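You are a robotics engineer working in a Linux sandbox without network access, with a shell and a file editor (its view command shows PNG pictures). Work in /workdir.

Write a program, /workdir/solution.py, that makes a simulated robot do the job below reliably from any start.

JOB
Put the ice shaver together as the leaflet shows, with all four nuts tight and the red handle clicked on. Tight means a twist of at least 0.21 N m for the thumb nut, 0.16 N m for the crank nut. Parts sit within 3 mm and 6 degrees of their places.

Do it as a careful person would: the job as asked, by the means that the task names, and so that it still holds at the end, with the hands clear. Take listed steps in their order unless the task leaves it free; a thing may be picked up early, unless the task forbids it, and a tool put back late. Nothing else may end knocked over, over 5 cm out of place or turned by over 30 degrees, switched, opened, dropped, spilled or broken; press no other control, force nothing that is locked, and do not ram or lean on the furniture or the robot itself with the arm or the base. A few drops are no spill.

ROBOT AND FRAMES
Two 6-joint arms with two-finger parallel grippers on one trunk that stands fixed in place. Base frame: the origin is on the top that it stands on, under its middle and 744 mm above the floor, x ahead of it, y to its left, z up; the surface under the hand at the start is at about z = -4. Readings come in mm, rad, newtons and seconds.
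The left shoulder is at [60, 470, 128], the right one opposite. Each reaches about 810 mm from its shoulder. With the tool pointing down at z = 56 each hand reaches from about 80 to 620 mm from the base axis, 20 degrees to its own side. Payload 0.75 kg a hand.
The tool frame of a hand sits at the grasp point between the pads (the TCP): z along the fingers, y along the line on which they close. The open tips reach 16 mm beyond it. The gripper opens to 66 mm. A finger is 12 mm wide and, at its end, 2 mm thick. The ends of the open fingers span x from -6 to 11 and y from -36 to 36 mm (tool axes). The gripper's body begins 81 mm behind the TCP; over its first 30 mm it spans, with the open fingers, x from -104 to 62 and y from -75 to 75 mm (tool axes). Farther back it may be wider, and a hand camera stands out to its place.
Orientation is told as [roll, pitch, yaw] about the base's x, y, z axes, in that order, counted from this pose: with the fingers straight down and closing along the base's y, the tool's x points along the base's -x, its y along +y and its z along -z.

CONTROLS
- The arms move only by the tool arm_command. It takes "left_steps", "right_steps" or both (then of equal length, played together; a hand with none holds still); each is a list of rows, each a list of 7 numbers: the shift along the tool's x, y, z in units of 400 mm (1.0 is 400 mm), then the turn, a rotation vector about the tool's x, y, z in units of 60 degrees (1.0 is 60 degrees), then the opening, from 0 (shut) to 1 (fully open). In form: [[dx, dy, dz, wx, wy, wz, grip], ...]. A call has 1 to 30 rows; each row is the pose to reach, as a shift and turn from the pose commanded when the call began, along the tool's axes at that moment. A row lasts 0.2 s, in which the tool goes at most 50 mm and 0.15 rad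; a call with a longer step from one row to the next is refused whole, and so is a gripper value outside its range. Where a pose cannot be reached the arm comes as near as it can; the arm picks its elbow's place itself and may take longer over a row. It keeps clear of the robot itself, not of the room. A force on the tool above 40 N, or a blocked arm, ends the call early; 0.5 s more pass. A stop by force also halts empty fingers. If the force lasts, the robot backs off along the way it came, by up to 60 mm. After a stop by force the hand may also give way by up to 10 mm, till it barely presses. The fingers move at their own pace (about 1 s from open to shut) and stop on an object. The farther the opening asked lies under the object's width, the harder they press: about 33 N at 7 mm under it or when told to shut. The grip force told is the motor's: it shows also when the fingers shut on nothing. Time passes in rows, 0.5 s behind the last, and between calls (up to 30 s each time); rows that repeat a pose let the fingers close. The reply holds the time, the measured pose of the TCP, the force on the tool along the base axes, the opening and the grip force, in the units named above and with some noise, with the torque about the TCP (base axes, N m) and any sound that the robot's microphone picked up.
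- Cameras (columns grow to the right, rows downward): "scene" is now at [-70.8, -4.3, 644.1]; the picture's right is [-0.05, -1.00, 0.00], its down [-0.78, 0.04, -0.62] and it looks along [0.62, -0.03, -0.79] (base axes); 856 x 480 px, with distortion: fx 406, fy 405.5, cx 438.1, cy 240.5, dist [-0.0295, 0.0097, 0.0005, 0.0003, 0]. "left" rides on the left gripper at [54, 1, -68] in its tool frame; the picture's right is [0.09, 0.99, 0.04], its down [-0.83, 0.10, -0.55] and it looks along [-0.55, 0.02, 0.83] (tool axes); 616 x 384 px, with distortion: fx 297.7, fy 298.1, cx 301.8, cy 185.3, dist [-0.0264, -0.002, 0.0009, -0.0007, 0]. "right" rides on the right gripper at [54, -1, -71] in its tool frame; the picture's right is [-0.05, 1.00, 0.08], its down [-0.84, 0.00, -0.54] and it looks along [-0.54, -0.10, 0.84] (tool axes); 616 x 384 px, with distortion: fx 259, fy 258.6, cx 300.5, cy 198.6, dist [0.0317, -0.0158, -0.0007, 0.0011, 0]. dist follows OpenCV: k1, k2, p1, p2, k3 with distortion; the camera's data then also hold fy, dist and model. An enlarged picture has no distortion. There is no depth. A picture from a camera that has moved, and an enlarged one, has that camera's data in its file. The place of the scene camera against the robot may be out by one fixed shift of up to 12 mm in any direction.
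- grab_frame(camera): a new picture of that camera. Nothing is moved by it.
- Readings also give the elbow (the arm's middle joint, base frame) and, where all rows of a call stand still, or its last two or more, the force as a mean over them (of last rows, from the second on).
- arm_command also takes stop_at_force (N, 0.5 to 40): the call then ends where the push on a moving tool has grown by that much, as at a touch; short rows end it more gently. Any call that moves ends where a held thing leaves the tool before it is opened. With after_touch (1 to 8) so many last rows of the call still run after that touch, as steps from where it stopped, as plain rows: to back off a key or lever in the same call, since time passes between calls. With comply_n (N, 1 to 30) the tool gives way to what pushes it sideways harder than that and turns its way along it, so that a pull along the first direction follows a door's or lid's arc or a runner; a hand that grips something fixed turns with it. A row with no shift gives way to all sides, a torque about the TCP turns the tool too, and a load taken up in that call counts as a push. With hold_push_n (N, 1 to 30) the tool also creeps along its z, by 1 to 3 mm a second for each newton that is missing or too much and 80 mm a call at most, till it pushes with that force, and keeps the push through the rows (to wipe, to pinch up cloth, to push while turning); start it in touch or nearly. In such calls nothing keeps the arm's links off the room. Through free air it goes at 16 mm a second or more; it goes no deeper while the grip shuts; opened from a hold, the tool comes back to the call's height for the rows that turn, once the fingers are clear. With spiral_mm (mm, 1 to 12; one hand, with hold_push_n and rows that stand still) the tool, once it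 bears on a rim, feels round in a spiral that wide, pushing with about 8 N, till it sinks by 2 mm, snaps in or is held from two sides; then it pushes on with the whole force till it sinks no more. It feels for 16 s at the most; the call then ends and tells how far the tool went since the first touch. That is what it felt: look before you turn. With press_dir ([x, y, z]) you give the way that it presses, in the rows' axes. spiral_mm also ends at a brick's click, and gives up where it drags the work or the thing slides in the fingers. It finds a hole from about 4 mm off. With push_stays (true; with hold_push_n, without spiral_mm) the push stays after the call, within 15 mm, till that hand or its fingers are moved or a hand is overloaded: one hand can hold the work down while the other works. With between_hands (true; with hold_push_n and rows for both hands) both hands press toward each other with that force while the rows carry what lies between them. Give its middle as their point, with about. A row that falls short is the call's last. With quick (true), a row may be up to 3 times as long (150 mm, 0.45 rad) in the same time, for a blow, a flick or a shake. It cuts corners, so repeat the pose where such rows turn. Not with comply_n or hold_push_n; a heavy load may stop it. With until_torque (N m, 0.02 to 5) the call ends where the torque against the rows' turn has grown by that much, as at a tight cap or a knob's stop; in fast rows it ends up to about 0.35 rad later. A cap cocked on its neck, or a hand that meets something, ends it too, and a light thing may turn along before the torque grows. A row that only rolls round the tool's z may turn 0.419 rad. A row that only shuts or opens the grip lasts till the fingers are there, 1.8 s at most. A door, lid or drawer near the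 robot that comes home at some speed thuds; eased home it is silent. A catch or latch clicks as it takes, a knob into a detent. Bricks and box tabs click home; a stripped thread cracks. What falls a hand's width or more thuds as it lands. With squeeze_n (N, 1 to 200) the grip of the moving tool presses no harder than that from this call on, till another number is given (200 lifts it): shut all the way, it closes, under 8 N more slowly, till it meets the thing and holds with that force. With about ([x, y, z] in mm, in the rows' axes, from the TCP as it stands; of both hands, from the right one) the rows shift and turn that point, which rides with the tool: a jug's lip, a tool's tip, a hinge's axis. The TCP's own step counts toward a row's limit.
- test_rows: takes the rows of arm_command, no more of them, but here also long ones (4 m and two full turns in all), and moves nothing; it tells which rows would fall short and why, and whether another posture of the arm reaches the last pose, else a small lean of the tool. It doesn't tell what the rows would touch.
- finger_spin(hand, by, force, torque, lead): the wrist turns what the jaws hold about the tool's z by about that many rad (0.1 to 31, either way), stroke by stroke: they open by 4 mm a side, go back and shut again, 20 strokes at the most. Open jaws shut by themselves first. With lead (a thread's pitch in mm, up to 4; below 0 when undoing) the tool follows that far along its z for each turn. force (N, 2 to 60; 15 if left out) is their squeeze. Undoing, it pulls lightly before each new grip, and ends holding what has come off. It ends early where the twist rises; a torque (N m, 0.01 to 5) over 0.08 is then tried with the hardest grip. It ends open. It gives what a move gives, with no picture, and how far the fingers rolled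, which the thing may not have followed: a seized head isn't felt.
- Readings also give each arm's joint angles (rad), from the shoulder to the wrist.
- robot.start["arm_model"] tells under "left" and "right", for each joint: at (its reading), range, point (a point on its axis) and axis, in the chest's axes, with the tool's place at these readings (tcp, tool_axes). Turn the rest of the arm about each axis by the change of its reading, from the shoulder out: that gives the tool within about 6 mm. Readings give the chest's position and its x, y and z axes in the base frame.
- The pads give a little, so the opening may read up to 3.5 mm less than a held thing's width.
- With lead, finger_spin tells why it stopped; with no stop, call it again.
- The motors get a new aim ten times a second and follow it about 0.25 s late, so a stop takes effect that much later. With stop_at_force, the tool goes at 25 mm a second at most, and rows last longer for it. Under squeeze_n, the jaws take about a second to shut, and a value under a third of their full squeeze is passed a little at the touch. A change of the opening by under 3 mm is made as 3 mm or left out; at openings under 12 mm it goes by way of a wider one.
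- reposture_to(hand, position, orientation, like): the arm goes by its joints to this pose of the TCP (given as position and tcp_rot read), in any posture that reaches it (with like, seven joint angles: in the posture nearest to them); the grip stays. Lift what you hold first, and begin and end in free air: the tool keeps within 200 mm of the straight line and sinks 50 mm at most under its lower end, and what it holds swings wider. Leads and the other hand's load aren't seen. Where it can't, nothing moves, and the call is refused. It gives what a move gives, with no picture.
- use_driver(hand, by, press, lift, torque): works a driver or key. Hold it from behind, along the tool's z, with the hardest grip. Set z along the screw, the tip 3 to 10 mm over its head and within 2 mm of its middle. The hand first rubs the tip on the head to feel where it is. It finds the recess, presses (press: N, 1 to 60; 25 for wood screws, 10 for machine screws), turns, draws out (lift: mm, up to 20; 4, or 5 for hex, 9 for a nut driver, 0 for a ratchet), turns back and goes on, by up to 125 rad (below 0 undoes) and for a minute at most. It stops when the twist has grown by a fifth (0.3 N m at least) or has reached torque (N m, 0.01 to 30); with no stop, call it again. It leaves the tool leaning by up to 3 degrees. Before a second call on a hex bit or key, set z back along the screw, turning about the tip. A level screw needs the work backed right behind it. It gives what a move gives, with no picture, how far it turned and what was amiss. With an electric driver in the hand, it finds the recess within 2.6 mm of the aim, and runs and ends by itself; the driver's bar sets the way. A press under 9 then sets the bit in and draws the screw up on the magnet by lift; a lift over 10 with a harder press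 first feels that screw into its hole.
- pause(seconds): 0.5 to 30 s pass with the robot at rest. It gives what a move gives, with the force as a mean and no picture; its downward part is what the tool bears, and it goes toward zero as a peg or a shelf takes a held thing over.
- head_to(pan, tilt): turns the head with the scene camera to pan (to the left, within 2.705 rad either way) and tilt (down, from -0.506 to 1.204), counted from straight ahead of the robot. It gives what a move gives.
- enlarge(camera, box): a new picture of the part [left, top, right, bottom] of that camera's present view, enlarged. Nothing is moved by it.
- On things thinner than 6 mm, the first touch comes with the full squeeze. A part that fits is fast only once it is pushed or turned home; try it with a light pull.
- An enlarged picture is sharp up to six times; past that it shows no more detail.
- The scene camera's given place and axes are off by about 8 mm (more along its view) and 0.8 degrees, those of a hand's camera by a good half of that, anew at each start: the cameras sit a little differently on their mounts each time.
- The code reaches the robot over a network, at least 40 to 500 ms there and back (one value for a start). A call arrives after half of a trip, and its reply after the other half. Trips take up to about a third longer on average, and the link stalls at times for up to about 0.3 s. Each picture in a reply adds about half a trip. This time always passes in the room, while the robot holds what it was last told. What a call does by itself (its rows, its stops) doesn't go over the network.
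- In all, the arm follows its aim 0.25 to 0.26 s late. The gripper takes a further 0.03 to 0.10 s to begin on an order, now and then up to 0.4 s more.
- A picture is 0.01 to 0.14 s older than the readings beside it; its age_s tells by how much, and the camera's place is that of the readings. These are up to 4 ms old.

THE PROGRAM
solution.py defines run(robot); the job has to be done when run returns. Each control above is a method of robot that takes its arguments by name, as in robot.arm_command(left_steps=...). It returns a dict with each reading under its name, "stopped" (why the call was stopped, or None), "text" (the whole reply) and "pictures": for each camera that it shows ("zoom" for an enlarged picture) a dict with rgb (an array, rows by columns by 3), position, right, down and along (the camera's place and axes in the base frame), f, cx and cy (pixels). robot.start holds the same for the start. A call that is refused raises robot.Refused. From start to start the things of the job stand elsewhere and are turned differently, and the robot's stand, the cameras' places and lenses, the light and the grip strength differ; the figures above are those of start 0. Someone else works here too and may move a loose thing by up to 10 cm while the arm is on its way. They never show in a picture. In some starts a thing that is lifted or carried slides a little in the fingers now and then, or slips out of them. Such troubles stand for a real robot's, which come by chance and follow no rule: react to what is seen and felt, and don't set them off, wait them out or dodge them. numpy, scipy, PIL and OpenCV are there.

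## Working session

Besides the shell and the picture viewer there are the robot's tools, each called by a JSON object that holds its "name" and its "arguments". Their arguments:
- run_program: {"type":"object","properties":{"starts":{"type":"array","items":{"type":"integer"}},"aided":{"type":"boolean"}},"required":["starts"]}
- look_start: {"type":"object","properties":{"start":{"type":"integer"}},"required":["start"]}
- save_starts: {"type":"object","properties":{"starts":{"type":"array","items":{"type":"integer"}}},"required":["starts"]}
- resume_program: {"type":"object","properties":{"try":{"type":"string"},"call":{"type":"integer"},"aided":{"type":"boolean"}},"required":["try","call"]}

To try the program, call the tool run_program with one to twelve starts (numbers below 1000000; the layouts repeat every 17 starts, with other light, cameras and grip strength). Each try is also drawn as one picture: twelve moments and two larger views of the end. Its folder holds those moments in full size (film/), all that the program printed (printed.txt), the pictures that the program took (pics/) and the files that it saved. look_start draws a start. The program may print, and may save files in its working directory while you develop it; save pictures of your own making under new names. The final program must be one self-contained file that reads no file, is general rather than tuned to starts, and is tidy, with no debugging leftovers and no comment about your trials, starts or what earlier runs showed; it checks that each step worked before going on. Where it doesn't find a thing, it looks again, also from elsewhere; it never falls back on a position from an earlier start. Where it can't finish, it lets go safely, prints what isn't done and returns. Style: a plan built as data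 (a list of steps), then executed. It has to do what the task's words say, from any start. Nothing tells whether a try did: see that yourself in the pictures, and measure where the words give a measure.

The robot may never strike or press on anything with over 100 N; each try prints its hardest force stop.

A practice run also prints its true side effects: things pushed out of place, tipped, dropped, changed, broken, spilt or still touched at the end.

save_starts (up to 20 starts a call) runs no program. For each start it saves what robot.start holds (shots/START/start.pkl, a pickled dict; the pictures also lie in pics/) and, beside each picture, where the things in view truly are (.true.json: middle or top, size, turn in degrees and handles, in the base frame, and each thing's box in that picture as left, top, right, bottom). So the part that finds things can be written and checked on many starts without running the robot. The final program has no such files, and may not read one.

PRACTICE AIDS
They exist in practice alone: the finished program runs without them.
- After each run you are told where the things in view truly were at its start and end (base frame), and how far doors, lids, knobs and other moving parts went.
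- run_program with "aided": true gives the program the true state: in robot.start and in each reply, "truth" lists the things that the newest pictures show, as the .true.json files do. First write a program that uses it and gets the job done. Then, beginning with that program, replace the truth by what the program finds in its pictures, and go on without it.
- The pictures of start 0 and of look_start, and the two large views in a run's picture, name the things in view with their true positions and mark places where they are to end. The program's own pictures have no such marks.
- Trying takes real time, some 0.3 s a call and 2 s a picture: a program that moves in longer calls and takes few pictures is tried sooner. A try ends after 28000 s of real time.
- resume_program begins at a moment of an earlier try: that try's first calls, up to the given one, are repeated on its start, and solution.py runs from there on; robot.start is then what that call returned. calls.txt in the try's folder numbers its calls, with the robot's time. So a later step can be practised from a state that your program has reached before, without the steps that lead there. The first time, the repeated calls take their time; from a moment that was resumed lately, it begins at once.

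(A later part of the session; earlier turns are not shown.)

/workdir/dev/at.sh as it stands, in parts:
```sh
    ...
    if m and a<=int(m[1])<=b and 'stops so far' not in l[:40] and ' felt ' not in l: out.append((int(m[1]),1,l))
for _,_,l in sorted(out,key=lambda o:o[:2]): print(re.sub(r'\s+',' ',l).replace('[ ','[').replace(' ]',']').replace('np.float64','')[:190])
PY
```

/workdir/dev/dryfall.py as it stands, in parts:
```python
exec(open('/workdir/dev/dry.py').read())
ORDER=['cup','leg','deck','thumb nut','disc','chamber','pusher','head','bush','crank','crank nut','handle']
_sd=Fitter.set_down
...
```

{"name": "run_program", "arguments": {"starts": [0,1,2,3,4,5,6,7,8,9,10,11], "aided": true}}

```text
start 0: the program ran to its end; ended at 583 s after 304 calls; force stops 0; side effects: none; picture: runs/053_start0/film.png
truly, at the start (base frame, mm): shaver base middle [351.0, -42.0, 53.0], turned -94.0 degrees; steel ice cup middle [420.0, -330.0, 29.0], turned -54.0 degrees; shaver leg middle [450.0, 342.0, 43.0], turned 14.0 degrees; shaver leg middle [392.0, 310.0, 43.0], turned -58.0 degrees; shaver leg middle [320.0, 347.0, 43.0], turned -179.0 degrees; shaver deck middle [402.0, 197.0, 16.0], turned -52.0 degrees; grating disc middle [415.0, -221.0, 12.0], turned 89.0 degrees; ice chamber middle [277.0, 139.0, 34.0], turned 128.0 degrees; spiked pusher middle [416.0, -401.0, 62.0], turned 128.0 degrees; chamber head middle [341.0, -349.0, 14.0], turned 174.0 degrees; brass bush middle [358.0, -229.0, 15.0], turned 71.0 degrees; crank arm middle [304.0, -253.0, 24.0], turned -98.0 degrees; thumb nut middle [271.0, -331.0, 11.0], turned -20.0 degrees; thumb nut middle [266.0, 274.0, 11.0], turned -10.0 degrees; thumb nut middle [281.0,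 225.0, 11.0], turned 10.0 degrees; crank nut middle [264.0, 319.0, 11.0], turned -90.0 degrees
truly, at the end (base frame, mm): shaver base middle [351.0, -42.0, 53.0], turned -94.0 degrees; steel ice cup middle [420.0, -330.0, 29.0], turned -54.0 degrees; shaver leg middle [450.0, 342.0, 43.0], turned 14.0 degrees; shaver leg middle [392.0, 310.0, 43.0], turned -58.0 degrees; shaver leg middle [128.0, 189.0, 35.0], turned 159.0 degrees; shaver deck middle [401.0, 197.0, 16.0], turned -52.0 degrees; grating disc middle [415.0, -221.0, 12.0], turned 89.0 degrees; ice chamber middle [276.0, 140.0, 34.0], turned 128.0 degrees; spiked pusher middle [416.0, -401.0, 62.0], turned 128.0 degrees; chamber head middle [341.0, -349.0, 14.0], turned 174.0 degrees; brass bush middle [358.0, -229.0, 15.0], turned 71.0 degrees; crank arm middle [309.0, -248.0, 24.0], turned -90.0 degrees; thumb nut middle [271.0, -331.0, 11.0], turned -20.0 degrees; thumb nut middle [265.0, 275.0, 11.0], turned -10.0 degrees; thumb nut middle [267.0, 147.0, 11.0], turned -177.0 degrees; crank nut middle [264.0, 320.0, 11.0], turned -90.0 degrees
stand thumb nut:130: the thumb nut is not where it was
stand thumb nut:130: the fingers missed the thumb nut
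stand thumb nut:130: the fingers missed the thumb nut

start 1: the simulator could not run this start; take another

start 2: the program ran to its end; ended at 1274 s after 575 calls; force stops 0; side effects: none; picture: runs/053_start2/film.png
truly, at the start (base frame, mm): shaver base middle [322.0, -89.0, 55.0], turned -97.0 degrees; steel ice cup middle [285.0, 87.0, 29.0], turned -100.0 degrees; shaver leg middle [489.0, 268.0, 44.0], turned -114.0 degrees; shaver leg middle [427.0, 301.0, 44.0], turned 155.0 degrees; shaver leg middle [371.0, 308.0, 44.0], turned -1.0 degrees; shaver deck middle [426.0, 115.0, 15.0], turned -95.0 degrees; grating disc middle [378.0, -264.0, 10.0], turned -86.0 degrees; ice chamber middle [381.0, -345.0, 34.0], turned -2.0 degrees; spiked pusher middle [378.0, -470.0, 64.0], turned 71.0 degrees; chamber head middle [307.0, -358.0, 13.0], turned -54.0 degrees; brass bush middle [320.0, -266.0, 14.0], turned -85.0 degrees; crank arm middle [252.0, -292.0, 24.0], turned -91.0 degrees; thumb nut middle [341.0, 282.0, 10.0], turned -173.0 degrees; thumb nut middle [299.0, 258.0, 10.0], turned 22.0 degrees; thumb nut middle [301.0, 175.0, 10.0], turned -87.0 degrees; crank nut middle [243.0, -377.0, 10.0], turned -151.0 degrees
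truly, at the end (base frame, mm): shaver base middle [322.0, -89.0, 55.0], turned -97.0 degrees; steel ice cup middle [285.0, 87.0, 29.0], turned -100.0 degrees; shaver leg middle [489.0, 268.0, 44.0], turned -114.0 degrees; shaver leg middle [427.0, 301.0, 44.0], turned 155.0 degrees; shaver leg middle [371.0, 308.0, 44.0], turned -1.0 degrees; shaver deck middle [426.0, 115.0, 15.0], turned -95.0 degrees; grating disc middle [378.0, -263.0, 10.0], turned -86.0 degrees; ice chamber middle [107.0, -176.0, 26.0], turned 81.0 degrees; spiked pusher middle [110.0, 185.0, 52.0], turned -84.0 degrees; chamber head middle [307.0, -358.0, 13.0], turned -54.0 degrees; brass bush middle [154.0, 98.0, 9.0], turned -152.0 degrees; crank arm middle [252.0, -292.0, 24.0], turned -91.0 degrees; thumb nut middle [341.0, 282.0, 10.0], turned -173.0 degrees; thumb nut middle [299.0, 258.0, 10.0], turned 22.0 degrees; thumb nut middle [301.0, 175.0, 10.0], turned -87.0 degrees; crank nut middle [243.0, -377.0, 10.0], turned -151.0 degrees
stand bush:130: the fingers met something beside the bush
stand bush:130: the right arm stopped: stopped in row 4 (right hand): the held thing left the tool; the commanded pose is now the measured one
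stand bush:130: the bush is not where it was
stand pusher:0: the fallen pusher is out of reach
stand pusher:0: the fallen pusher is out of reach

start 3: the program ran to its end; ended at 651 s after 367 calls; force stops 1, the hardest at 54 N; side effects: shaver leaflet is still touched; picture: runs/053_start3/film.png
truly, at the start (base frame, mm): shaver base middle [381.0, -70.0, 60.0], turned -82.0 degrees; steel ice cup middle [294.0, 93.0, 34.0], turned -89.0 degrees; shaver leg middle [449.0, 339.0, 49.0], turned -80.0 degrees; shaver leg middle [410.0, 329.0, 49.0], turned 128.0 degrees; shaver leg middle [365.0, 333.0, 49.0], turned 141.0 degrees; shaver deck middle [426.0, 183.0, 20.0], turned -85.0 degrees; grating disc middle [440.0, -275.0, 14.0], turned -167.0 degrees; ice chamber middle [429.0, -356.0, 39.0], turned -142.0 degrees; spiked pusher middle [440.0, -433.0, 70.0], turned 54.0 degrees; chamber head middle [356.0, -387.0, 17.0], turned 32.0 degrees; brass bush middle [367.0, -268.0, 18.0], turned -141.0 degrees; crank arm middle [302.0, -271.0, 28.0], turned -91.0 degrees; thumb nut middle [276.0, 317.0, 14.0], turned -170.0 degrees; thumb nut middle [291.0, 267.0, 14.0], turned -58.0 degrees; thumb nut middle [278.0, -385.0, 14.0], turned -72.0 degrees; crank nut middle [264.0, 202.0, 14.0], turned 123.0 degrees
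truly, at the end (base frame, mm): 
stand leg:0: the left arm stopped: stopped in row 7 (left hand): the force on the tool passed its limit at 54 N (the readings are from after the stop); the commanded pose is now the measured one
stand leg:0: the fingers met something beside the leg
stand leg:0: the fingers met something beside the leg

start 4: the program ran to its end; ended at 520 s after 242 calls; force stops 0; side effects: none; picture: runs/053_start4/film.png
truly, at the start (base frame, mm): shaver base middle [313.0, -34.0, 53.0], turned -104.0 degrees; steel ice cup middle [251.0, 128.0, 30.0], turned 135.0 degrees; shaver leg middle [389.0, 313.0, 43.0], turned 30.0 degrees; shaver leg middle [338.0, 304.0, 43.0], turned -31.0 degrees; shaver leg middle [283.0, 326.0, 43.0], turned 3.0 degrees; shaver deck middle [361.0, 181.0, 17.0], turned 97.0 degrees; grating disc middle [410.0, -254.0, 13.0], turned 12.0 degrees; ice chamber middle [373.0, -350.0, 34.0], turned -173.0 degrees; spiked pusher middle [348.0, -427.0, 61.0], turned -163.0 degrees; chamber head middle [304.0, -333.0, 16.0], turned -40.0 degrees; brass bush middle [337.0, -235.0, 16.0], turned 58.0 degrees; crank arm middle [272.0, -244.0, 25.0], turned -104.0 degrees; thumb nut middle [231.0, 328.0, 12.0], turned 5.0 degrees; thumb nut middle [224.0, 277.0, 12.0], turned 140.0 degrees; thumb nut middle [234.0, -330.0, 12.0], turned 87.0 degrees; crank nut middle [235.0, 222.0, 12.0], turned -159.0 degrees
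truly, at the end (base frame, mm): shaver base middle [313.0, -34.0, 53.0], turned -104.0 degrees; steel ice cup middle [102.0, 180.0, 22.0], turned 11.0 degrees; shaver leg middle [390.0, 312.0, 43.0], turned 30.0 degrees; shaver leg middle [338.0, 303.0, 43.0], turned -31.0 degrees; shaver leg middle [284.0, 324.0, 43.0], turned 3.0 degrees; shaver deck middle [363.0, 180.0, 17.0], turned 97.0 degrees; grating disc middle [410.0, -255.0, 13.0], turned 12.0 degrees; ice chamber middle [373.0, -351.0, 34.0], turned -173.0 degrees; spiked pusher middle [128.0, -181.0, 51.0], turned -124.0 degrees; chamber head middle [303.0, -333.0, 16.0], turned -40.0 degrees; brass bush middle [336.0, -235.0, 16.0], turned 57.0 degrees; crank arm middle [272.0, -244.0, 25.0], turned -104.0 degrees; thumb nut middle [231.0, 326.0, 12.0], turned 5.0 degrees; thumb nut middle [295.0, 435.0, 6.0], turned -3.0 degrees; thumb nut middle [233.0, -330.0, 12.0], turned 86.0 degrees; crank nut middle [236.0, 220.0, 12.0], turned -159.0 degrees
drop thumb nut:130: the crank nut is not where it was
drop cup:0: the cup is not where it was

start 5: the simulator could not run this start; take another

start 6: the program ran to its end; ended at 755 s after 338 calls; force stops 0; side effects: none; picture: runs/053_start6/film.png
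truly, at the start (base frame, mm): shaver base middle [357.0, -115.0, 55.0], turned -77.0 degrees; steel ice cup middle [295.0, 62.0, 31.0], turned 41.0 degrees; shaver leg middle [436.0, 258.0, 44.0], turned -162.0 degrees; shaver leg middle [381.0, 283.0, 44.0], turned -107.0 degrees; shaver leg middle [336.0, 259.0, 44.0], turned 149.0 degrees; shaver deck middle [410.0, 135.0, 18.0], turned 88.0 degrees; grating disc middle [454.0, -319.0, 13.0], turned -49.0 degrees; ice chamber middle [454.0, -388.0, 36.0], turned 141.0 degrees; spiked pusher middle [417.0, -476.0, 63.0], turned -129.0 degrees; chamber head middle [371.0, -379.0, 16.0], turned -144.0 degrees; brass bush middle [388.0, -298.0, 17.0], turned -123.0 degrees; crank arm middle [323.0, -318.0, 26.0], turned -94.0 degrees; thumb nut middle [295.0, 260.0, 13.0], turned 52.0 degrees; thumb nut middle [287.0, 220.0, 13.0], turned 45.0 degrees; thumb nut middle [303.0, -398.0, 13.0], turned -34.0 degrees; crank nut middle [264.0, 169.0, 13.0], turned 57.0 degrees
truly, at the end (base frame, mm): shaver base middle [357.0, -115.0, 55.0], turned -77.0 degrees; steel ice cup middle [328.0, 80.0, 31.0], turned 44.0 degrees; shaver leg middle [436.0, 258.0, 44.0], turned -162.0 degrees; shaver leg middle [381.0, 283.0, 44.0], turned -107.0 degrees; shaver leg middle [336.0, 259.0, 44.0], turned 149.0 degrees; shaver deck middle [410.0, 135.0, 18.0], turned 88.0 degrees; grating disc middle [454.0, -319.0, 13.0], turned -49.0 degrees; ice chamber middle [458.0, -383.0, 36.0], turned 141.0 degrees; spiked pusher middle [417.0, -476.0, 63.0], turned -129.0 degrees; chamber head middle [371.0, -379.0, 16.0], turned -144.0 degrees; brass bush middle [388.0, -298.0, 17.0], turned -123.0 degrees; crank arm middle [324.0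, -318.0, 26.0], turned -94.0 degrees; thumb nut middle [295.0, 260.0, 13.0], turned 52.0 degrees; thumb nut middle [465.0, 219.0, 19.0], turned -171.0 degrees; thumb nut middle [303.0, -398.0, 13.0], turned -34.0 degrees; crank nut middle [260.0, 157.0, 13.0], turned 38.0 degrees
stand thumb nut:90: the thumb nut is not where it was
stand thumb nut:90: the cup is not where it was
stand thumb nut:90: the fingers met something beside the thumb nut
drop handle:90: the thumb nut is not where it was
stand handle:90: the right arm does not reach there
stand handle:90: the right arm does not reach there
stand handle:90: the right arm does not reach there

start 7: the program ran to its end; ended at 1217 s after 503 calls; force stops 1, the hardest at 45 N; side effects: none; picture: runs/053_start7/film.png
truly, at the start (base frame, mm): shaver base middle [381.0, -116.0, 58.0], turned -87.0 degrees; steel ice cup middle [439.0, -365.0, 31.0], turned -121.0 degrees; shaver leg middle [484.0, 248.0, 46.0], turned 137.0 degrees; shaver leg middle [422.0, 259.0, 46.0], turned 46.0 degrees; shaver leg middle [361.0, 294.0, 46.0], turned 57.0 degrees; shaver deck middle [435.0, 109.0, 17.0], turned 88.0 degrees; grating disc middle [458.0, -285.0, 12.0], turned -42.0 degrees; ice chamber middle [304.0, 48.0, 36.0], turned 178.0 degrees; spiked pusher middle [430.0, -474.0, 67.0], turned -129.0 degrees; chamber head middle [363.0, -410.0, 15.0], turned -99.0 degrees; brass bush middle [375.0, -280.0, 15.0], turned -24.0 degrees; crank arm middle [303.0, -301.0, 26.0], turned -95.0 degrees; thumb nut middle [301.0, 277.0, 11.0], turned -52.0 degrees; thumb nut middle [285.0, 201.0, 11.0], turned 94.0 degrees; thumb nut middle [302.0, 141.0, 11.0], turned -110.0 degrees; crank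 nut middle [273.0, -410.0, 11.0], turned -52.0 degrees
truly, at the end (base frame, mm): shaver base middle [381.0, -116.0, 58.0], turned -87.0 degrees; steel ice cup middle [442.0, -364.0, 31.0], turned -122.0 degrees; shaver leg middle [484.0, 248.0, 46.0], turned 137.0 degrees; shaver leg middle [423.0, 259.0, 46.0], turned 46.0 degrees; shaver leg middle [361.0, 294.0, 46.0], turned 57.0 degrees; shaver deck middle [435.0, 109.0, 17.0], turned 88.0 degrees; grating disc middle [462.0, -284.0, 12.0], turned -43.0 degrees; ice chamber middle [290.0, 64.0, 34.0], turned 143.0 degrees; spiked pusher middle [431.0, -473.0, 67.0], turned -129.0 degrees; chamber head middle [365.0, -407.0, 15.0], turned -99.0 degrees; brass bush middle [423.0, -146.0, 28.0], turned -129.0 degrees; crank arm middle [306.0, -298.0, 26.0], turned -95.0 degrees; thumb nut middle [301.0, 277.0, 11.0], turned -52.0 degrees; thumb nut middle [285.0, 201.0, 11.0], turned 94.0 degrees; thumb nut middle [302.0, 141.0, 11.0], turned -110.0 degrees; crank nut middle [289.0, -398.0, 11.0], turned -59.0 degrees
drop chamber:90: the chamber is not where it was
stand chamber:90: the chamber is not where it was
stand chamber:90: the chamber is not where it was
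stand chamber:90: the chamber is not where it was
stand bush:90: the right arm stopped: stopped in row 4 (right hand): the force on the tool passed its limit at 45 N (the readings are from after the stop); the commanded pose is now the measured one
stand bush:90: the bush is not where it was
stand bush:90: the bush is not where it was
stand handle:0: the crank nut is not where it was

start 8: the program ran to its end; ended at 983 s after 389 calls; force stops 0; side effects: none; picture: runs/053_start8/film.png
truly, at the start (base frame, mm): shaver base middle [345.0, -134.0, 53.0], turned -92.0 degrees; steel ice cup middle [269.0, 52.0, 29.0], turned -44.0 degrees; shaver leg middle [423.0, 241.0, 42.0], turned -153.0 degrees; shaver leg middle [360.0, 243.0, 42.0], turned -83.0 degrees; shaver leg middle [321.0, 235.0, 42.0], turned -130.0 degrees; shaver deck middle [370.0, 113.0, 16.0], turned 97.0 degrees; grating disc middle [325.0, -404.0, 11.0], turned -174.0 degrees; ice chamber middle [400.0, -415.0, 33.0], turned 76.0 degrees; spiked pusher middle [394.0, -485.0, 61.0], turned -60.0 degrees; chamber head middle [408.0, -334.0, 14.0], turned -71.0 degrees; brass bush middle [323.0, -307.0, 14.0], turned 49.0 degrees; crank arm middle [281.0, -328.0, 24.0], turned -95.0 degrees; thumb nut middle [265.0, 194.0, 11.0], turned 117.0 degrees; thumb nut middle [255.0, -436.0, 11.0], turned -106.0 degrees; thumb nut middle [241.0, 140.0, 11.0], turned -75.0 degrees; crank nut middle [254.0, 237.0, 11.0], turned 71.0 degrees
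truly, at the end (base frame, mm): shaver base middle [345.0, -134.0, 53.0], turned -92.0 degrees; steel ice cup middle [271.0, 52.0, 29.0], turned -44.0 degrees; shaver leg middle [426.0, 240.0, 42.0], turned -154.0 degrees; shaver leg middle [364.0, 243.0, 42.0], turned -84.0 degrees; shaver leg middle [137.0, 188.0, 34.0], turned -67.0 degrees; shaver deck middle [372.0, 112.0, 16.0], turned 96.0 degrees; grating disc middle [325.0, -404.0, 11.0], turned -174.0 degrees; ice chamber middle [400.0, -415.0, 33.0], turned 76.0 degrees; spiked pusher middle [394.0, -485.0, 61.0], turned -60.0 degrees; chamber head middle [418.0, -215.0, 13.0], turned 14.0 degrees; brass bush middle [323.0, -307.0, 14.0], turned 49.0 degrees; crank arm middle [284.0, -323.0, 24.0], turned -94.0 degrees; thumb nut middle [268.0, 194.0, 11.0], turned 117.0 degrees; thumb nut middle [255.0, -436.0, 11.0], turned -106.0 degrees; thumb nut middle [243.0, 141.0, 11.0], turned -75.0 degrees; crank nut middle [258.0, 237.0, 11.0], turned 70.0 degrees
stand head:90: the head is not where it was
stand head:90: the head is not where it was
stand head:90: the head is not where it was
stand leg:90: the leg is not where it was

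start 9: the program ran to its end; ended at 871 s after 321 calls; force stops 0; side effects: none; picture: runs/053_start9/film.png
truly, at the start (base frame, mm): shaver base middle [340.0, -78.0, 52.0], turned -103.0 degrees; steel ice cup middle [298.0, 88.0, 28.0], turned -3.0 degrees; shaver leg middle [468.0, 264.0, 42.0], turned 37.0 degrees; shaver leg middle [415.0, 274.0, 42.0], turned 167.0 degrees; shaver leg middle [354.0, 279.0, 42.0], turned 61.0 degrees; shaver deck middle [427.0, 132.0, 16.0], turned -153.0 degrees; grating disc middle [334.0, -315.0, 11.0], turned 130.0 degrees; ice chamber middle [410.0, -312.0, 33.0], turned 11.0 degrees; spiked pusher middle [392.0, -394.0, 61.0], turned -10.0 degrees; chamber head middle [413.0, -231.0, 14.0], turned 62.0 degrees; brass bush middle [345.0, -258.0, 14.0], turned -125.0 degrees; crank arm middle [280.0, -256.0, 24.0], turned -94.0 degrees; thumb nut middle [276.0, -364.0, 10.0], turned 16.0 degrees; thumb nut middle [295.0, 251.0, 10.0], turned -129.0 degrees; thumb nut middle [316.0, 174.0, 10.0], turned 1.0 degrees; crank nut middle [287.0, 293.0, 10.0], turned -129.0 degrees
truly, at the end (base frame, mm): shaver base middle [340.0, -78.0, 52.0], turned -103.0 degrees; steel ice cup middle [298.0, 88.0, 28.0], turned -3.0 degrees; shaver leg middle [468.0, 264.0, 42.0], turned 37.0 degrees; shaver leg middle [415.0, 274.0, 42.0], turned 167.0 degrees; shaver leg middle [354.0, 279.0, 42.0], turned 61.0 degrees; shaver deck middle [427.0, 132.0, 16.0], turned -153.0 degrees; grating disc middle [338.0, -312.0, 11.0], turned 130.0 degrees; ice chamber middle [410.0, -312.0, 33.0], turned 11.0 degrees; spiked pusher middle [387.0, -394.0, 21.0], turned -129.0 degrees; chamber head middle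 [413.0, -231.0, 14.0], turned 62.0 degrees; brass bush middle [344.0, -259.0, 14.0], turned -119.0 degrees; crank arm middle [281.0, -256.0, 24.0], turned -94.0 degrees; thumb nut middle [276.0, -364.0, 10.0], turned 16.0 degrees; thumb nut middle [295.0, 251.0, 10.0], turned -129.0 degrees; thumb nut middle [316.0, 174.0, 10.0], turned 1.0 degrees; crank nut middle [287.0, 293.0, 10.0], turned -129.0 degrees
drop disc:130: the fingers met something beside the disc
drop disc:130: the fingers met something beside the disc
drop disc:130: the fingers met something beside the disc
stand pusher:90: the pusher is not where it was
stand pusher:90: the fallen pusher is out of reach
stand pusher:90: the fallen pusher is out of reach

start 10: the program ran to its end; ended at 652 s after 295 calls; force stops 0; side effects: none; picture: runs/053_start10/film.png
truly, at the start (base frame, mm): shaver base middle [297.0, -100.0, 46.0], turned -106.0 degrees; steel ice cup middle [298.0, 80.0, 23.0], turned -92.0 degrees; shaver leg middle [467.0, 259.0, 36.0], turned -75.0 degrees; shaver leg middle [418.0, 271.0, 36.0], turned 132.0 degrees; shaver leg middle [379.0, 281.0, 36.0], turned -7.0 degrees; shaver deck middle [416.0, 136.0, 10.0], turned 65.0 degrees; grating disc middle [299.0, -395.0, 6.0], turned -115.0 degrees; ice chamber middle [381.0, -395.0, 27.0], turned 39.0 degrees; spiked pusher middle [372.0, -484.0, 55.0], turned 154.0 degrees; chamber head middle [390.0, -312.0, 8.0], turned -100.0 degrees; brass bush middle [309.0, -321.0, 9.0], turned 40.0 degrees; crank arm middle [254.0, -319.0, 18.0], turned -96.0 degrees; thumb nut middle [309.0, 276.0, 5.0], turned -109.0 degrees; thumb nut middle [318.0, 202.0, 5.0], turned -156.0 degrees; thumb nut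 middle [311.0, 161.0, 5.0], turned 42.0 degrees; crank nut middle [234.0, -425.0, 5.0], turned 35.0 degrees
truly, at the end (base frame, mm): shaver base middle [297.0, -100.0, 46.0], turned -106.0 degrees; steel ice cup middle [299.0, 85.0, 23.0], turned -81.0 degrees; shaver leg middle [467.0, 259.0, 36.0], turned -75.0 degrees; shaver leg middle [418.0, 271.0, 36.0], turned 132.0 degrees; shaver leg middle [379.0, 281.0, 36.0], turned -7.0 degrees; shaver deck middle [416.0, 136.0, 10.0], turned 65.0 degrees; grating disc middle [299.0, -395.0, 6.0], turned -115.0 degrees; ice chamber middle [381.0, -395.0, 27.0], turned 39.0 degrees; spiked pusher middle [372.0, -484.0, 55.0], turned 154.0 degrees; chamber head middle [389.0, -312.0, 8.0], turned -101.0 degrees; brass bush middle [309.0, -320.0, 9.0], turned 40.0 degrees; crank arm middle [254.0, -319.0, 18.0], turned -96.0 degrees; thumb nut middle [309.0, 276.0, 5.0], turned -109.0 degrees; thumb nut middle [318.0, 202.0, 5.0], turned -156.0 degrees; thumb nut middle [311.0, 161.0, 5.0], turned 42.0 degrees; crank nut middle [225.0, -364.0, 7.0], turned 153.0 degrees
review: the right arm does not reach there
review: the right arm does not reach there
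review: the right arm does not reach there
stand crank nut:130: the crank nut is not where it was
stand crank nut:130: the crank nut is not where it was
stand crank nut:130: the crank nut is not where it was
drop cup:90: the fingers missed the cup
drop cup:90: the fingers missed the cup
drop cup:90: the fingers missed the cup

start 11: the program ran to its end; ended at 720 s after 342 calls; force stops 0; side effects: none; picture: runs/053_start11/film.png
truly, at the start (base frame, mm): shaver base middle [323.0, -98.0, 58.0], turned -100.0 degrees; steel ice cup middle [268.0, 85.0, 32.0], turned -10.0 degrees; shaver leg middle [456.0, 283.0, 47.0], turned -84.0 degrees; shaver leg middle [424.0, 290.0, 47.0], turned -18.0 degrees; shaver leg middle [379.0, 281.0, 47.0], turned -130.0 degrees; shaver deck middle [396.0, 138.0, 19.0], turned 96.0 degrees; grating disc middle [362.0, -254.0, 13.0], turned 112.0 degrees; ice chamber middle [362.0, -342.0, 38.0], turned 145.0 degrees; spiked pusher middle [376.0, -443.0, 68.0], turned -10.0 degrees; chamber head middle [297.0, -378.0, 17.0], turned -8.0 degrees; brass bush middle [303.0, -262.0, 17.0], turned 166.0 degrees; crank arm middle [235.0, -291.0, 27.0], turned -88.0 degrees; thumb nut middle [289.0, 295.0, 13.0], turned -25.0 degrees; thumb nut middle [216.0, -399.0, 13.0], turned -103.0 degrees; thumb nut middle [287.0, 170.0, 13.0], turned -51.0 degrees; crank nut middle [283.0, 248.0, 13.0], turned 170.0 degrees
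truly, at the end (base frame, mm): shaver base middle [323.0, -98.0, 58.0], turned -100.0 degrees; steel ice cup middle [267.0, 85.0, 32.0], turned -10.0 degrees; shaver leg middle [456.0, 283.0, 47.0], turned -84.0 degrees; shaver leg middle [424.0, 290.0, 47.0], turned -18.0 degrees; shaver leg middle [409.0, 341.0, 15.0], turned -11.0 degrees; shaver deck middle [396.0, 138.0, 19.0], turned 96.0 degrees; grating disc middle [362.0, -254.0, 13.0], turned 112.0 degrees; ice chamber middle [362.0, -342.0, 38.0], turned 145.0 degrees; spiked pusher middle [374.0, -444.0, 68.0], turned -16.0 degrees; chamber head middle [297.0, -378.0, 17.0], turned -8.0 degrees; brass bush middle [303.0, -262.0, 17.0], turned 166.0 degrees; crank arm middle [235.0, -291.0, 27.0], turned -88.0 degrees; thumb nut middle [289.0, 295.0, 13.0], turned -25.0 degrees; thumb nut middle [216.0, -399.0, 13.0], turned -103.0 degrees; thumb nut middle [115.0, 92.0, 5.0], turned 107.0 degrees; crank nut middle [283.0, 248.0, 13.0], turned 170.0 degrees
stand leg:0: the leg is not where it was
stand leg:0: the leg is not where it was
stand leg:0: the leg is not where it was
```

```bash
cd /workdir; ls runs/053_start1 runs/053_start5 2>&1 | grep -v '^o' | tr '\n' ' '; tail -n 3 runs/053_start[15]/notes.txt | cut -c1-200; free -m; for k in 0 2 3 4; do echo "== $k"; grep -h -E 'TROUBLE|CRASH|FELL|^\*.*found|stand up|set down|DROP|gone' runs/053_start$k/notes.txt | sed "s/'thumb nut', //g; s/'haver leg', //g; s/np.float64//g" | cut -c1-200; done; grep -h STATE runs/053_start2/notes.txt | tail -n 2
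```

```text
runs/053_start1: moves.txt notes.txt pics printed.txt solution.py state110.pkl state143.pkl state179.pkl state59.pkl state78.pkl state92.pkl truth.txt  runs/053_start5: moves.txt notes.txt pics printed.txt solution.py state122.pkl state137.pkl state147.pkl state171.pkl state195.pkl state209.pkl state224.pkl state62.pkl state72.pkl state97.pkl truth.txt ==> runs/053_start1/notes.txt <==
* [179] TROUBLE stand leg:90 the fingers missed the leg ['check', 'standing', 'stand_up', 'pick'] None
* [179] STOOD leg:90 False [('er leg', 435.0, 347.0, -152.0, 0, [8.0, 94.0]), ('er leg', 354.0, 314.0, 104.0, 0, [8.0, 94.0]), ('er leg', 314.0, 306.0, 29.0, 90, [4.0, 32.0])]
* [180] !! arm_command ['heard: thud']

==> runs/053_start5/notes.txt <==
  [237] shaver [0.81, 0.81, 0.81] [-0.    0.01  0.   -0.   -0.   -0.  ]
  [238] tray [0.69 0.69 0.41 0.37 0.21] [ 0.06 -0.   -0.01 -0.    0.    0.02]
  [238] tray [0.7  0.7  0.39 0.35 0.32] [ 0.02 -0.   -0.   -0.    0.    0.02]
               total        used        free      shared  buff/cache   available
Mem:            3984         380        3149          13         699        3604
Swap:              0           0           0
== 0
* [27] found head 0.7 [ 326.75 -360.52    2.03] 0 {0: 0.7}
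* [27] found deck 0.7 [384.17 172.11   2.9 ] 0 {0: 0.7}
* [27] found disc 0.62 [ 403.45 -234.05    3.7 ] 0 {0: 0.62}
* [27] found chamber 0.59 [274.06 128.53  -0.13] 0 {0: 0.59}
* [27] found leg 0.7 [385.85 292.87   7.79] 0 {0: 0.7}
* [27] found leg 0.68 [316.64 332.61   5.83] 0 {0: 0.68}
* [27] found bush 0.65 [ 343.14 -239.47    4.45] 0 {0: 0.65}
* [27] found thumb nut 0.64 [274.68 211.7    7.28] 0 {0: 0.64}
* [27] found thumb nut 0.63 [260.71 260.64   7.59] 0 {0: 0.63}
* [27] found thumb nut 0.62 [ 253.26 -337.37    7.3 ] 0 {0: 0.62}
* [27] found cup 0.61 [ 400.15 -339.99    6.35] 0 {0: 0.61}
* [27] found crank 0.61 [ 295.99 -228.7     8.09] 0 {0: 0.61}
* [27] found crank nut 0.61 [258.07 303.33  11.36] 0 {0: 0.61}
* [27] found handle 0.55 [ 253.   -399.5    -0.28] 0 {0: 0.55}
* [27] found pusher 0.55 [ 398.25 -412.92    5.62] 0 {0: 0.55}
* [27] found leg 0.44 [447.03 325.29   3.85] 0 {0: 0.44}
* [79] DROP thumb nut 95 130.64
* [95] FELL thumb nut:130 [('mb nut', 271.0, -331.0, -20.0, 0, [4.0, 18.0]), ('mb nut', 265.0, 275.0, -10.0, 0, [4.0, 18.0]), ('mb nut', 267.0, 147.0, -177.0, 180, [4.0, 18.0])]
* [100] found thumb nut 0.44 [ 244.85 -234.2    12.7 ] 90 {90: 0.44, 0: 0.23, 180: 0.17}
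* [109] stand up thumb nut 90.01 15.0 [ 125.69 -178.8    -5.69]
* [115] TROUBLE stand thumb nut:130 the thumb nut is not where it was ['check', 'standing', 'stand_up', 'pick', 'look_at'] None
* [130] gone thumb nut 0.09 [ 249.   -244.1    -0.28]
* [135] found thumb nut 0.45 [ 242.31 -282.41    5.47] 90 {180: 0.15, 0: 0.27, 90: 0.45}
* [144] stand up thumb nut 90.01 30.0 [125.   177.33  -3.59]
* [155] TROUBLE stand thumb nut:130 the fingers missed the thumb nut ['check', 'standing', 'stand_up', 'pick'] None
* [170] gone thumb nut 0.07 [ 241.68 -295.88   10.52]
* [175] found thumb nut 0.46 [ 243.7  -258.6     4.86] 90 {180: 0.18, 0: 0.2, 90: 0.46}
* [184] stand up thumb nut 90.01 30.0 [125.   177.33  -3.59]
* [194] TROUBLE stand thumb nut:130 the fingers missed the thumb nut ['check', 'standing', 'stand_up', 'pick'] None
* [213] DROP leg 50 90.25
* [230] gone thumb nut 0.11 [ 243.2  -270.24    9.75]
* [230] found leg 0.53 [318.55 278.96  10.74] 90 {90: 0.53}
* [230] FELL leg:90 [('er leg', 450.0, 342.0, 14.0, 0, [4.0, 81.0]), ('er leg', 392.0, 310.0, -58.0, 0, [4.0, 81.0]), ('er leg', 324.0, 330.0, 173.0, 87, [0.0, 29.0])]
* [237] stand up leg 90.01 0.0 [125.   180.    -7.95]
  [258] set down [ 0.7   0.42 -0.22] 0.43 [('er leg', 450.0, 342.0, 14.0, 0, [4.0, 81.0]), ('er leg', 392.0, 310.0, -58.0, 0, [4.0, 81.0]), ('er leg', 128.0, 189.0, 159.0, 0, [-4.0, 74.0])]
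* [275] found leg 0.7 [125.42 181.33  -7.74] 0 {0: 0.7}
* [304] found crank 0.62 [ 297.09 -225.19    6.24] 0 {0: 0.62}
* [304] FELL crank:0 [('nk arm', 309.0, -248.0, -90.0, 0, [11.0, 38.0]), ('nk nut', 264.0, 320.0, -90.0, 0, [4.0, 18.0])]
== 2
* [27] found head 0.7 [ 320.68 -355.59    2.1 ] 0 {0: 0.7}
* [27] found deck 0.67 [413.25 111.59   2.97] 0 {0: 0.67}
* [27] found disc 0.6 [ 389.79 -262.      3.01] 0 {0: 0.6}
* [27] found chamber 0.59 [ 392.13 -341.03    2.04] 0 {0: 0.59}
* [27] found leg 0.71 [428.5  291.23   5.1 ] 0 {0: 0.71}
* [27] found leg 0.71 [371.54 296.24   7.29] 0 {0: 0.71}
* [27] found crank nut 0.62 [ 252.59 -369.07   10.94] 0 {0: 0.62}
* [27] found bush 0.62 [ 330.15 -263.34    4.8 ] 0 {0: 0.62}
* [27] found leg 0.61 [488.51 259.98   5.48] 0 {0: 0.61}
* [27] found thumb nut 0.61 [301.59 247.06   8.5 ] 0 {0: 0.61}
* [27] found thumb nut 0.59 [303.82 166.77   8.86] 0 {0: 0.59}
* [27] found crank 0.59 [ 264.85 -253.45    9.95] 0 {0: 0.59}
* [27] found cup 0.58 [290.79  81.51   6.82] 0 {0: 0.58}
* [27] found thumb nut 0.57 [341.91 270.63   9.32] 0 {0: 0.61}
* [27] found pusher 0.56 [ 390.95 -464.32    5.51] 0 {0: 0.56}
* [27] found handle 0.49 [ 272.32 -457.86    4.8 ] 0 {0: 0.49}
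* [79] DROP bush 130 130.35
* [95] found bush 0.43 [ 317.77 -260.07   13.87] 180 {90: 0.23, 0: 0.37, 180: 0.43}
* [95] FELL bush:130 [('s bush', 298.0, -256.0, -65.0, 180, [2.0, 26.0])]
* [102] stand up bush 180.01 90.01 [125.   165.93  -2.79]
* [112] TROUBLE stand bush:130 the fingers met something beside the bush ['check', 'standing', 'stand_up', 'pick'] None
* [133] stand up bush 180.01 90.01 [ 125.   -165.93   -2.71]
* [144] TROUBLE stand bush:130 the right arm stopped: stopped in row 4 (right hand): the held thing left the tool; the commanded pose is now the measured one ['check', 'standing', 'stand_up', 'pick', 
* [161] found bush 0.42 [ 319.64 -261.48   13.85] 180 {90: 0.24, 0: 0.37, 180: 0.42}
* [168] stand up bush 180.01 90.01 [125.   165.93  -2.71]
  [190] set down [-0.37  0.67  0.21] 90.01 [('s bush', 110.0, 184.0, 179.0, 90, [-11.0, 29.0])]
* [208] found bush 0.41 [116.44 165.78  -2.39] 90 {180: 0.23, 0: 0.26, 90: 0.41}
* [214] stand up bush 90.01 90.01 [172.03  77.82  -2.7 ]
  [235] set down [ 0.36 -0.19 -0.32] 89.8 [('s bush', 150.0, 95.0, -150.0, 90, [-13.0, 31.0])]
* [268] found bush 0.41 [473.2  345.97  -2.69] 90 {90: 0.41}
* [277] stand up bush 90.01 90.01 [125.   165.93  -2.7 ]
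* [282] TROUBLE stand bush:130 the bush is not where it was ['check', 'standing', 'stand_up', 'pick', 'look_at'] None
* [302] DROP chamber 50 90.32
* [317] gone bush 0.02 [470.66 363.2    2.23]
* [317] found chamber 0.5 [ 430.82 -378.41   20.57] 90 {0: 0.19, 90: 0.5}
* [317] FELL chamber:90 [('hamber', 389.0, -350.0, -139.0, 90, [-2.0, 66.0]), ('r head', 307.0, -358.0, -54.0, 0, [2.0, 25.0])]
* [324] stand up chamber 90.01 0.0 [ 125.   -180.    -18.33]
  [345] set down [-0.38 -1.97 -0.35] 1.02 [('hamber', 107.0, -176.0, 81.0, 0, [-7.0, 59.0]), ('r head', 307.0, -358.0, -54.0, 0, [2.0, 25.0])]
* [362] found chamber 0.56 [ 125.22 -181.58  -19.4 ] 0 {0: 0.56, 90: 0.25}
* [392] found pusher 0.56 [ 398.32 -530.46    8.51] 102 {102: 0.56}
* [392] FELL pusher:0 [('pusher', 369.0, -582.0, -39.0, 102, [-35.0, 52.0])]
* [398] stand up pusher 102.01 102.01 [145.   -24.77   9.28]
  [420] set down [ 0.61 -0.74 -0.53] 101.65 [('pusher', 129.0, -77.0, -35.0, 102, [-34.0, 52.0])]
* [453] found pusher 0.45 [624.39 130.96   9.83] 102 {102: 0.45}
* [463] TROUBLE stand pusher:0 the fallen pusher is out of reach ['check', 'standing', 'stand_up'] None
* [475] gone pusher 0.1 [624.39 130.96   9.83]
* [491] found pusher 0.46 [623.69 130.06   9.74] 102 {102: 0.46}
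* [501] TROUBLE stand pusher:0 the fallen pusher is out of reach ['check', 'standing', 'stand_up'] None
* [513] gone pusher 0.05 [623.69 130.06   9.74]
* [529] found pusher 0.47 [149.62 -25.19   8.23] 102 {102: 0.47}
* [535] stand up pusher 102.01 0.0 [125.   180.   -18.33]
  [557] set down [ 0.34 -0.2  -0.43] 0.67 [('pusher', 111.0, 185.0, -84.0, 1, [-7.0, 112.0])]
* [575] found pusher 0.6 [125.64 179.78 -19.03] 0 {0: 0.6}
== 3
* [26] found head 0.74 [ 370.45 -412.1     3.09] 0 {0: 0.74}
* [26] found deck 0.68 [427.86 172.55   3.29] 0 {0: 0.68}
* [26] found disc 0.61 [ 456.66 -296.46    6.35] 0 {0: 0.61}
* [26] found chamber 0.6 [ 445.56 -380.35    3.21] 0 {0: 0.6}
* [26] found leg 0.74 [429.8  323.99   4.97] 0 {0: 0.74}
* [26] found leg 0.71 [383.46 328.5    5.59] 0 {0: 0.74}
* [26] found bush 0.65 [ 379.93 -287.42    5.26] 0 {0: 0.65}
* [26] found crank 0.64 [ 314.89 -251.95   10.84] 0 {0: 0.64}
* [26] found thumb nut 0.61 [304.51 259.83   8.91] 0 {0: 0.61}
* [26] found thumb nut 0.6 [290.36 311.36   8.85] 0 {0: 0.6}
* [26] found cup 0.6 [307.33  83.11   6.9 ] 0 {0: 0.6}
* [26] found crank nut 0.59 [273.95 192.07  13.45] 0 {0: 0.59}
* [26] found thumb nut 0.59 [ 284.65 -403.22   10.52] 0 {0: 0.59}
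* [26] found pusher 0.58 [ 455.36 -459.34    6.87] 0 {0: 0.58}
* [26] found handle 0.56 [ 298.76 -477.84    4.73] 0 {0: 0.56}
* [26] found leg 0.5 [470.26 334.67   4.09] 0 {0: 0.74}
* [78] DROP handle 50 90.03
* [93] found handle 0.43 [ 304.51 -500.31   21.41] 80 {0: 0.27, 80: 0.43}
* [93] FELL handle:90 []
* [100] stand up handle 80.01 80.01 [ 125.   -211.75   20.86]
  [121] set down [ 1.66 -0.14 -0.64] 80.72 []
* [138] found handle 0.58 [ 119.86 -212.15   19.83] 80 {0: 0.42, 80: 0.58}
* [144] stand up handle 80.01 0.0 [125.   180.    11.55]
  [168] set down [-0.61  0.16  1.32] 0.81 []
* [185] found handle 0.52 [124.65 176.48  11.53] 0 {80: 0.35, 0: 0.52}
* [202] DROP crank nut 50 90.6
* [218] found crank nut 0.48 [281.57 207.89  35.36] 90 {0: 0.34, 180: 0.25, 90: 0.48}
* [218] FELL crank nut:90 [('nk nut', 269.0, 210.0, -30.0, 90, [0.0, 42.0])]
* [224] stand up crank nut 90.01 15.0 [165.    88.47  14.06]
  [245] set down [0.   1.45 0.32] 14.22 [('nk nut', 160.0, 104.0, 145.0, 166, [-3.0, 23.0])]
* [262] found crank nut 0.58 [164.59  92.    12.21] 0 {90: 0.26, 0: 0.58, 180: 0.53}
* [292] found leg 0.63 [389.31 372.03  21.96] 90 {90: 0.63}
* [292] FELL leg:0 [('er leg', 448.0, 339.0, -80.0, 0, [6.0, 91.0]), ('er leg', 410.0, 329.0, 128.0, 0, [6.0, 91.0]), ('er leg', 365.0, 333.0, 141.0, 0, [6.0, 91.0])]
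* [297] stand up leg 90.01 0.0 [ 125.   -180.     11.55]
* [307] TROUBLE stand leg:0 the left arm stopped: stopped in row 7 (left hand): the force on the tool passed its limit at 54 N (the readings are from after the stop); the commanded pose is now the mea
* [328] stand up leg 90.0 0.0 [ 125.   -180.     11.55]
* [338] TROUBLE stand leg:0 the fingers met something beside the leg ['check', 'standing', 'stand_up', 'pick'] None
* [357] stand up leg 90.07 0.0 [ 125.   -180.     11.55]
* [367] TROUBLE stand leg:0 the fingers met something beside the leg ['check', 'standing', 'stand_up', 'pick'] None
== 4
* [27] found head 0.71 [ 304.92 -334.64    1.77] 0 {0: 0.71}
* [27] found deck 0.7 [377.6  187.04   2.8 ] 0 {0: 0.7}
* [27] found disc 0.6 [ 410.89 -253.97    4.2 ] 0 {0: 0.6}
* [27] found chamber 0.57 [ 376.66 -352.74   -0.55] 0 {0: 0.57}
* [27] found leg 0.68 [332.48 306.46   6.37] 0 {0: 0.68}
* [27] found bush 0.68 [ 335.39 -234.51    3.64] 0 {0: 0.68}
* [27] found leg 0.68 [385.61 315.75   4.91] 0 {0: 0.68}
* [27] found leg 0.66 [279.1  328.93   5.05] 0 {0: 0.66}
* [27] found crank 0.64 [ 279.14 -211.35    8.32] 0 {0: 0.64}
* [27] found thumb nut 0.62 [ 228.89 -327.37   10.47] 0 {0: 0.62}
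* [27] found crank nut 0.61 [226.5  221.08  12.88] 0 {0: 0.61}
* [27] found cup 0.61 [245.98 130.09   6.25] 0 {0: 0.61}
* [27] found thumb nut 0.6 [224.19 328.16   9.29] 0 {0: 0.6}
* [27] found thumb nut 0.59 [218.52 278.17   8.4 ] 0 {0: 0.59}
* [27] found pusher 0.57 [ 348.58 -429.1     5.74] 0 {0: 0.57}
* [27] found handle 0.57 [ 221.94 -387.37    4.67] 0 {0: 0.57}
* [77] DROP pusher 50 90.1
* [92] FELL pusher:90 [('pusher', 338.0, -432.0, -82.0, 102, [-23.0, 61.0])]
* [104] found pusher 0.43 [ 387.95 -433.24   29.96] 102 {102: 0.43}
* [113] stand up pusher 102.01 0.0 [ 125.   -180.     -1.23]
  [134] set down [-1.58 -1.06 -1.12] 0.78 [('pusher', 128.0, -181.0, -124.0, 0, [-2.0, 104.0])]
* [152] found pusher 0.58 [ 124.55 -181.51   -1.64] 0 {0: 0.58}
* [166] TROUBLE drop thumb nut:130 the crank nut is not where it was ['drop', 'take', 'pick', 'look_in_hand', 'adjust', 'expect_near'] None
* [194] found thumb nut 0.59 [289.56 435.77  -0.17] 0 {180: 0.37, 0: 0.59, 90: 0.38}
* [194] FELL thumb nut:130 [('mb nut', 231.0, 326.0, 5.0, 0, [5.0, 19.0]), ('mb nut', 295.0, 435.0, -3.0, 5, [-2.0, 14.0]), ('mb nut', 233.0, -330.0, 86.0, 0, [5.0, 19.0])]
* [199] TROUBLE drop cup:0 the cup is not where it was ['drop', 'take', 'pick', 'look_at'] None
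* [213] gone cup 0.05 [251.68 140.66  14.57]
* [213] found cup 0.62 [254.81 156.36   6.61] 0 {88: 0.35, 0: 0.62}
* [242] found cup 0.52 [355.68 174.14   5.39] 0 {0: 0.52}
* [242] FELL cup:0 [('ce cup', 102.0, 180.0, 11.0, 180, [-2.0, 47.0])]
  [501] === STATE trouble t 1105.9 cpu 403 MB 386
  [575] === STATE stand pusher:0 t 1265.5 cpu 493 MB 386
```

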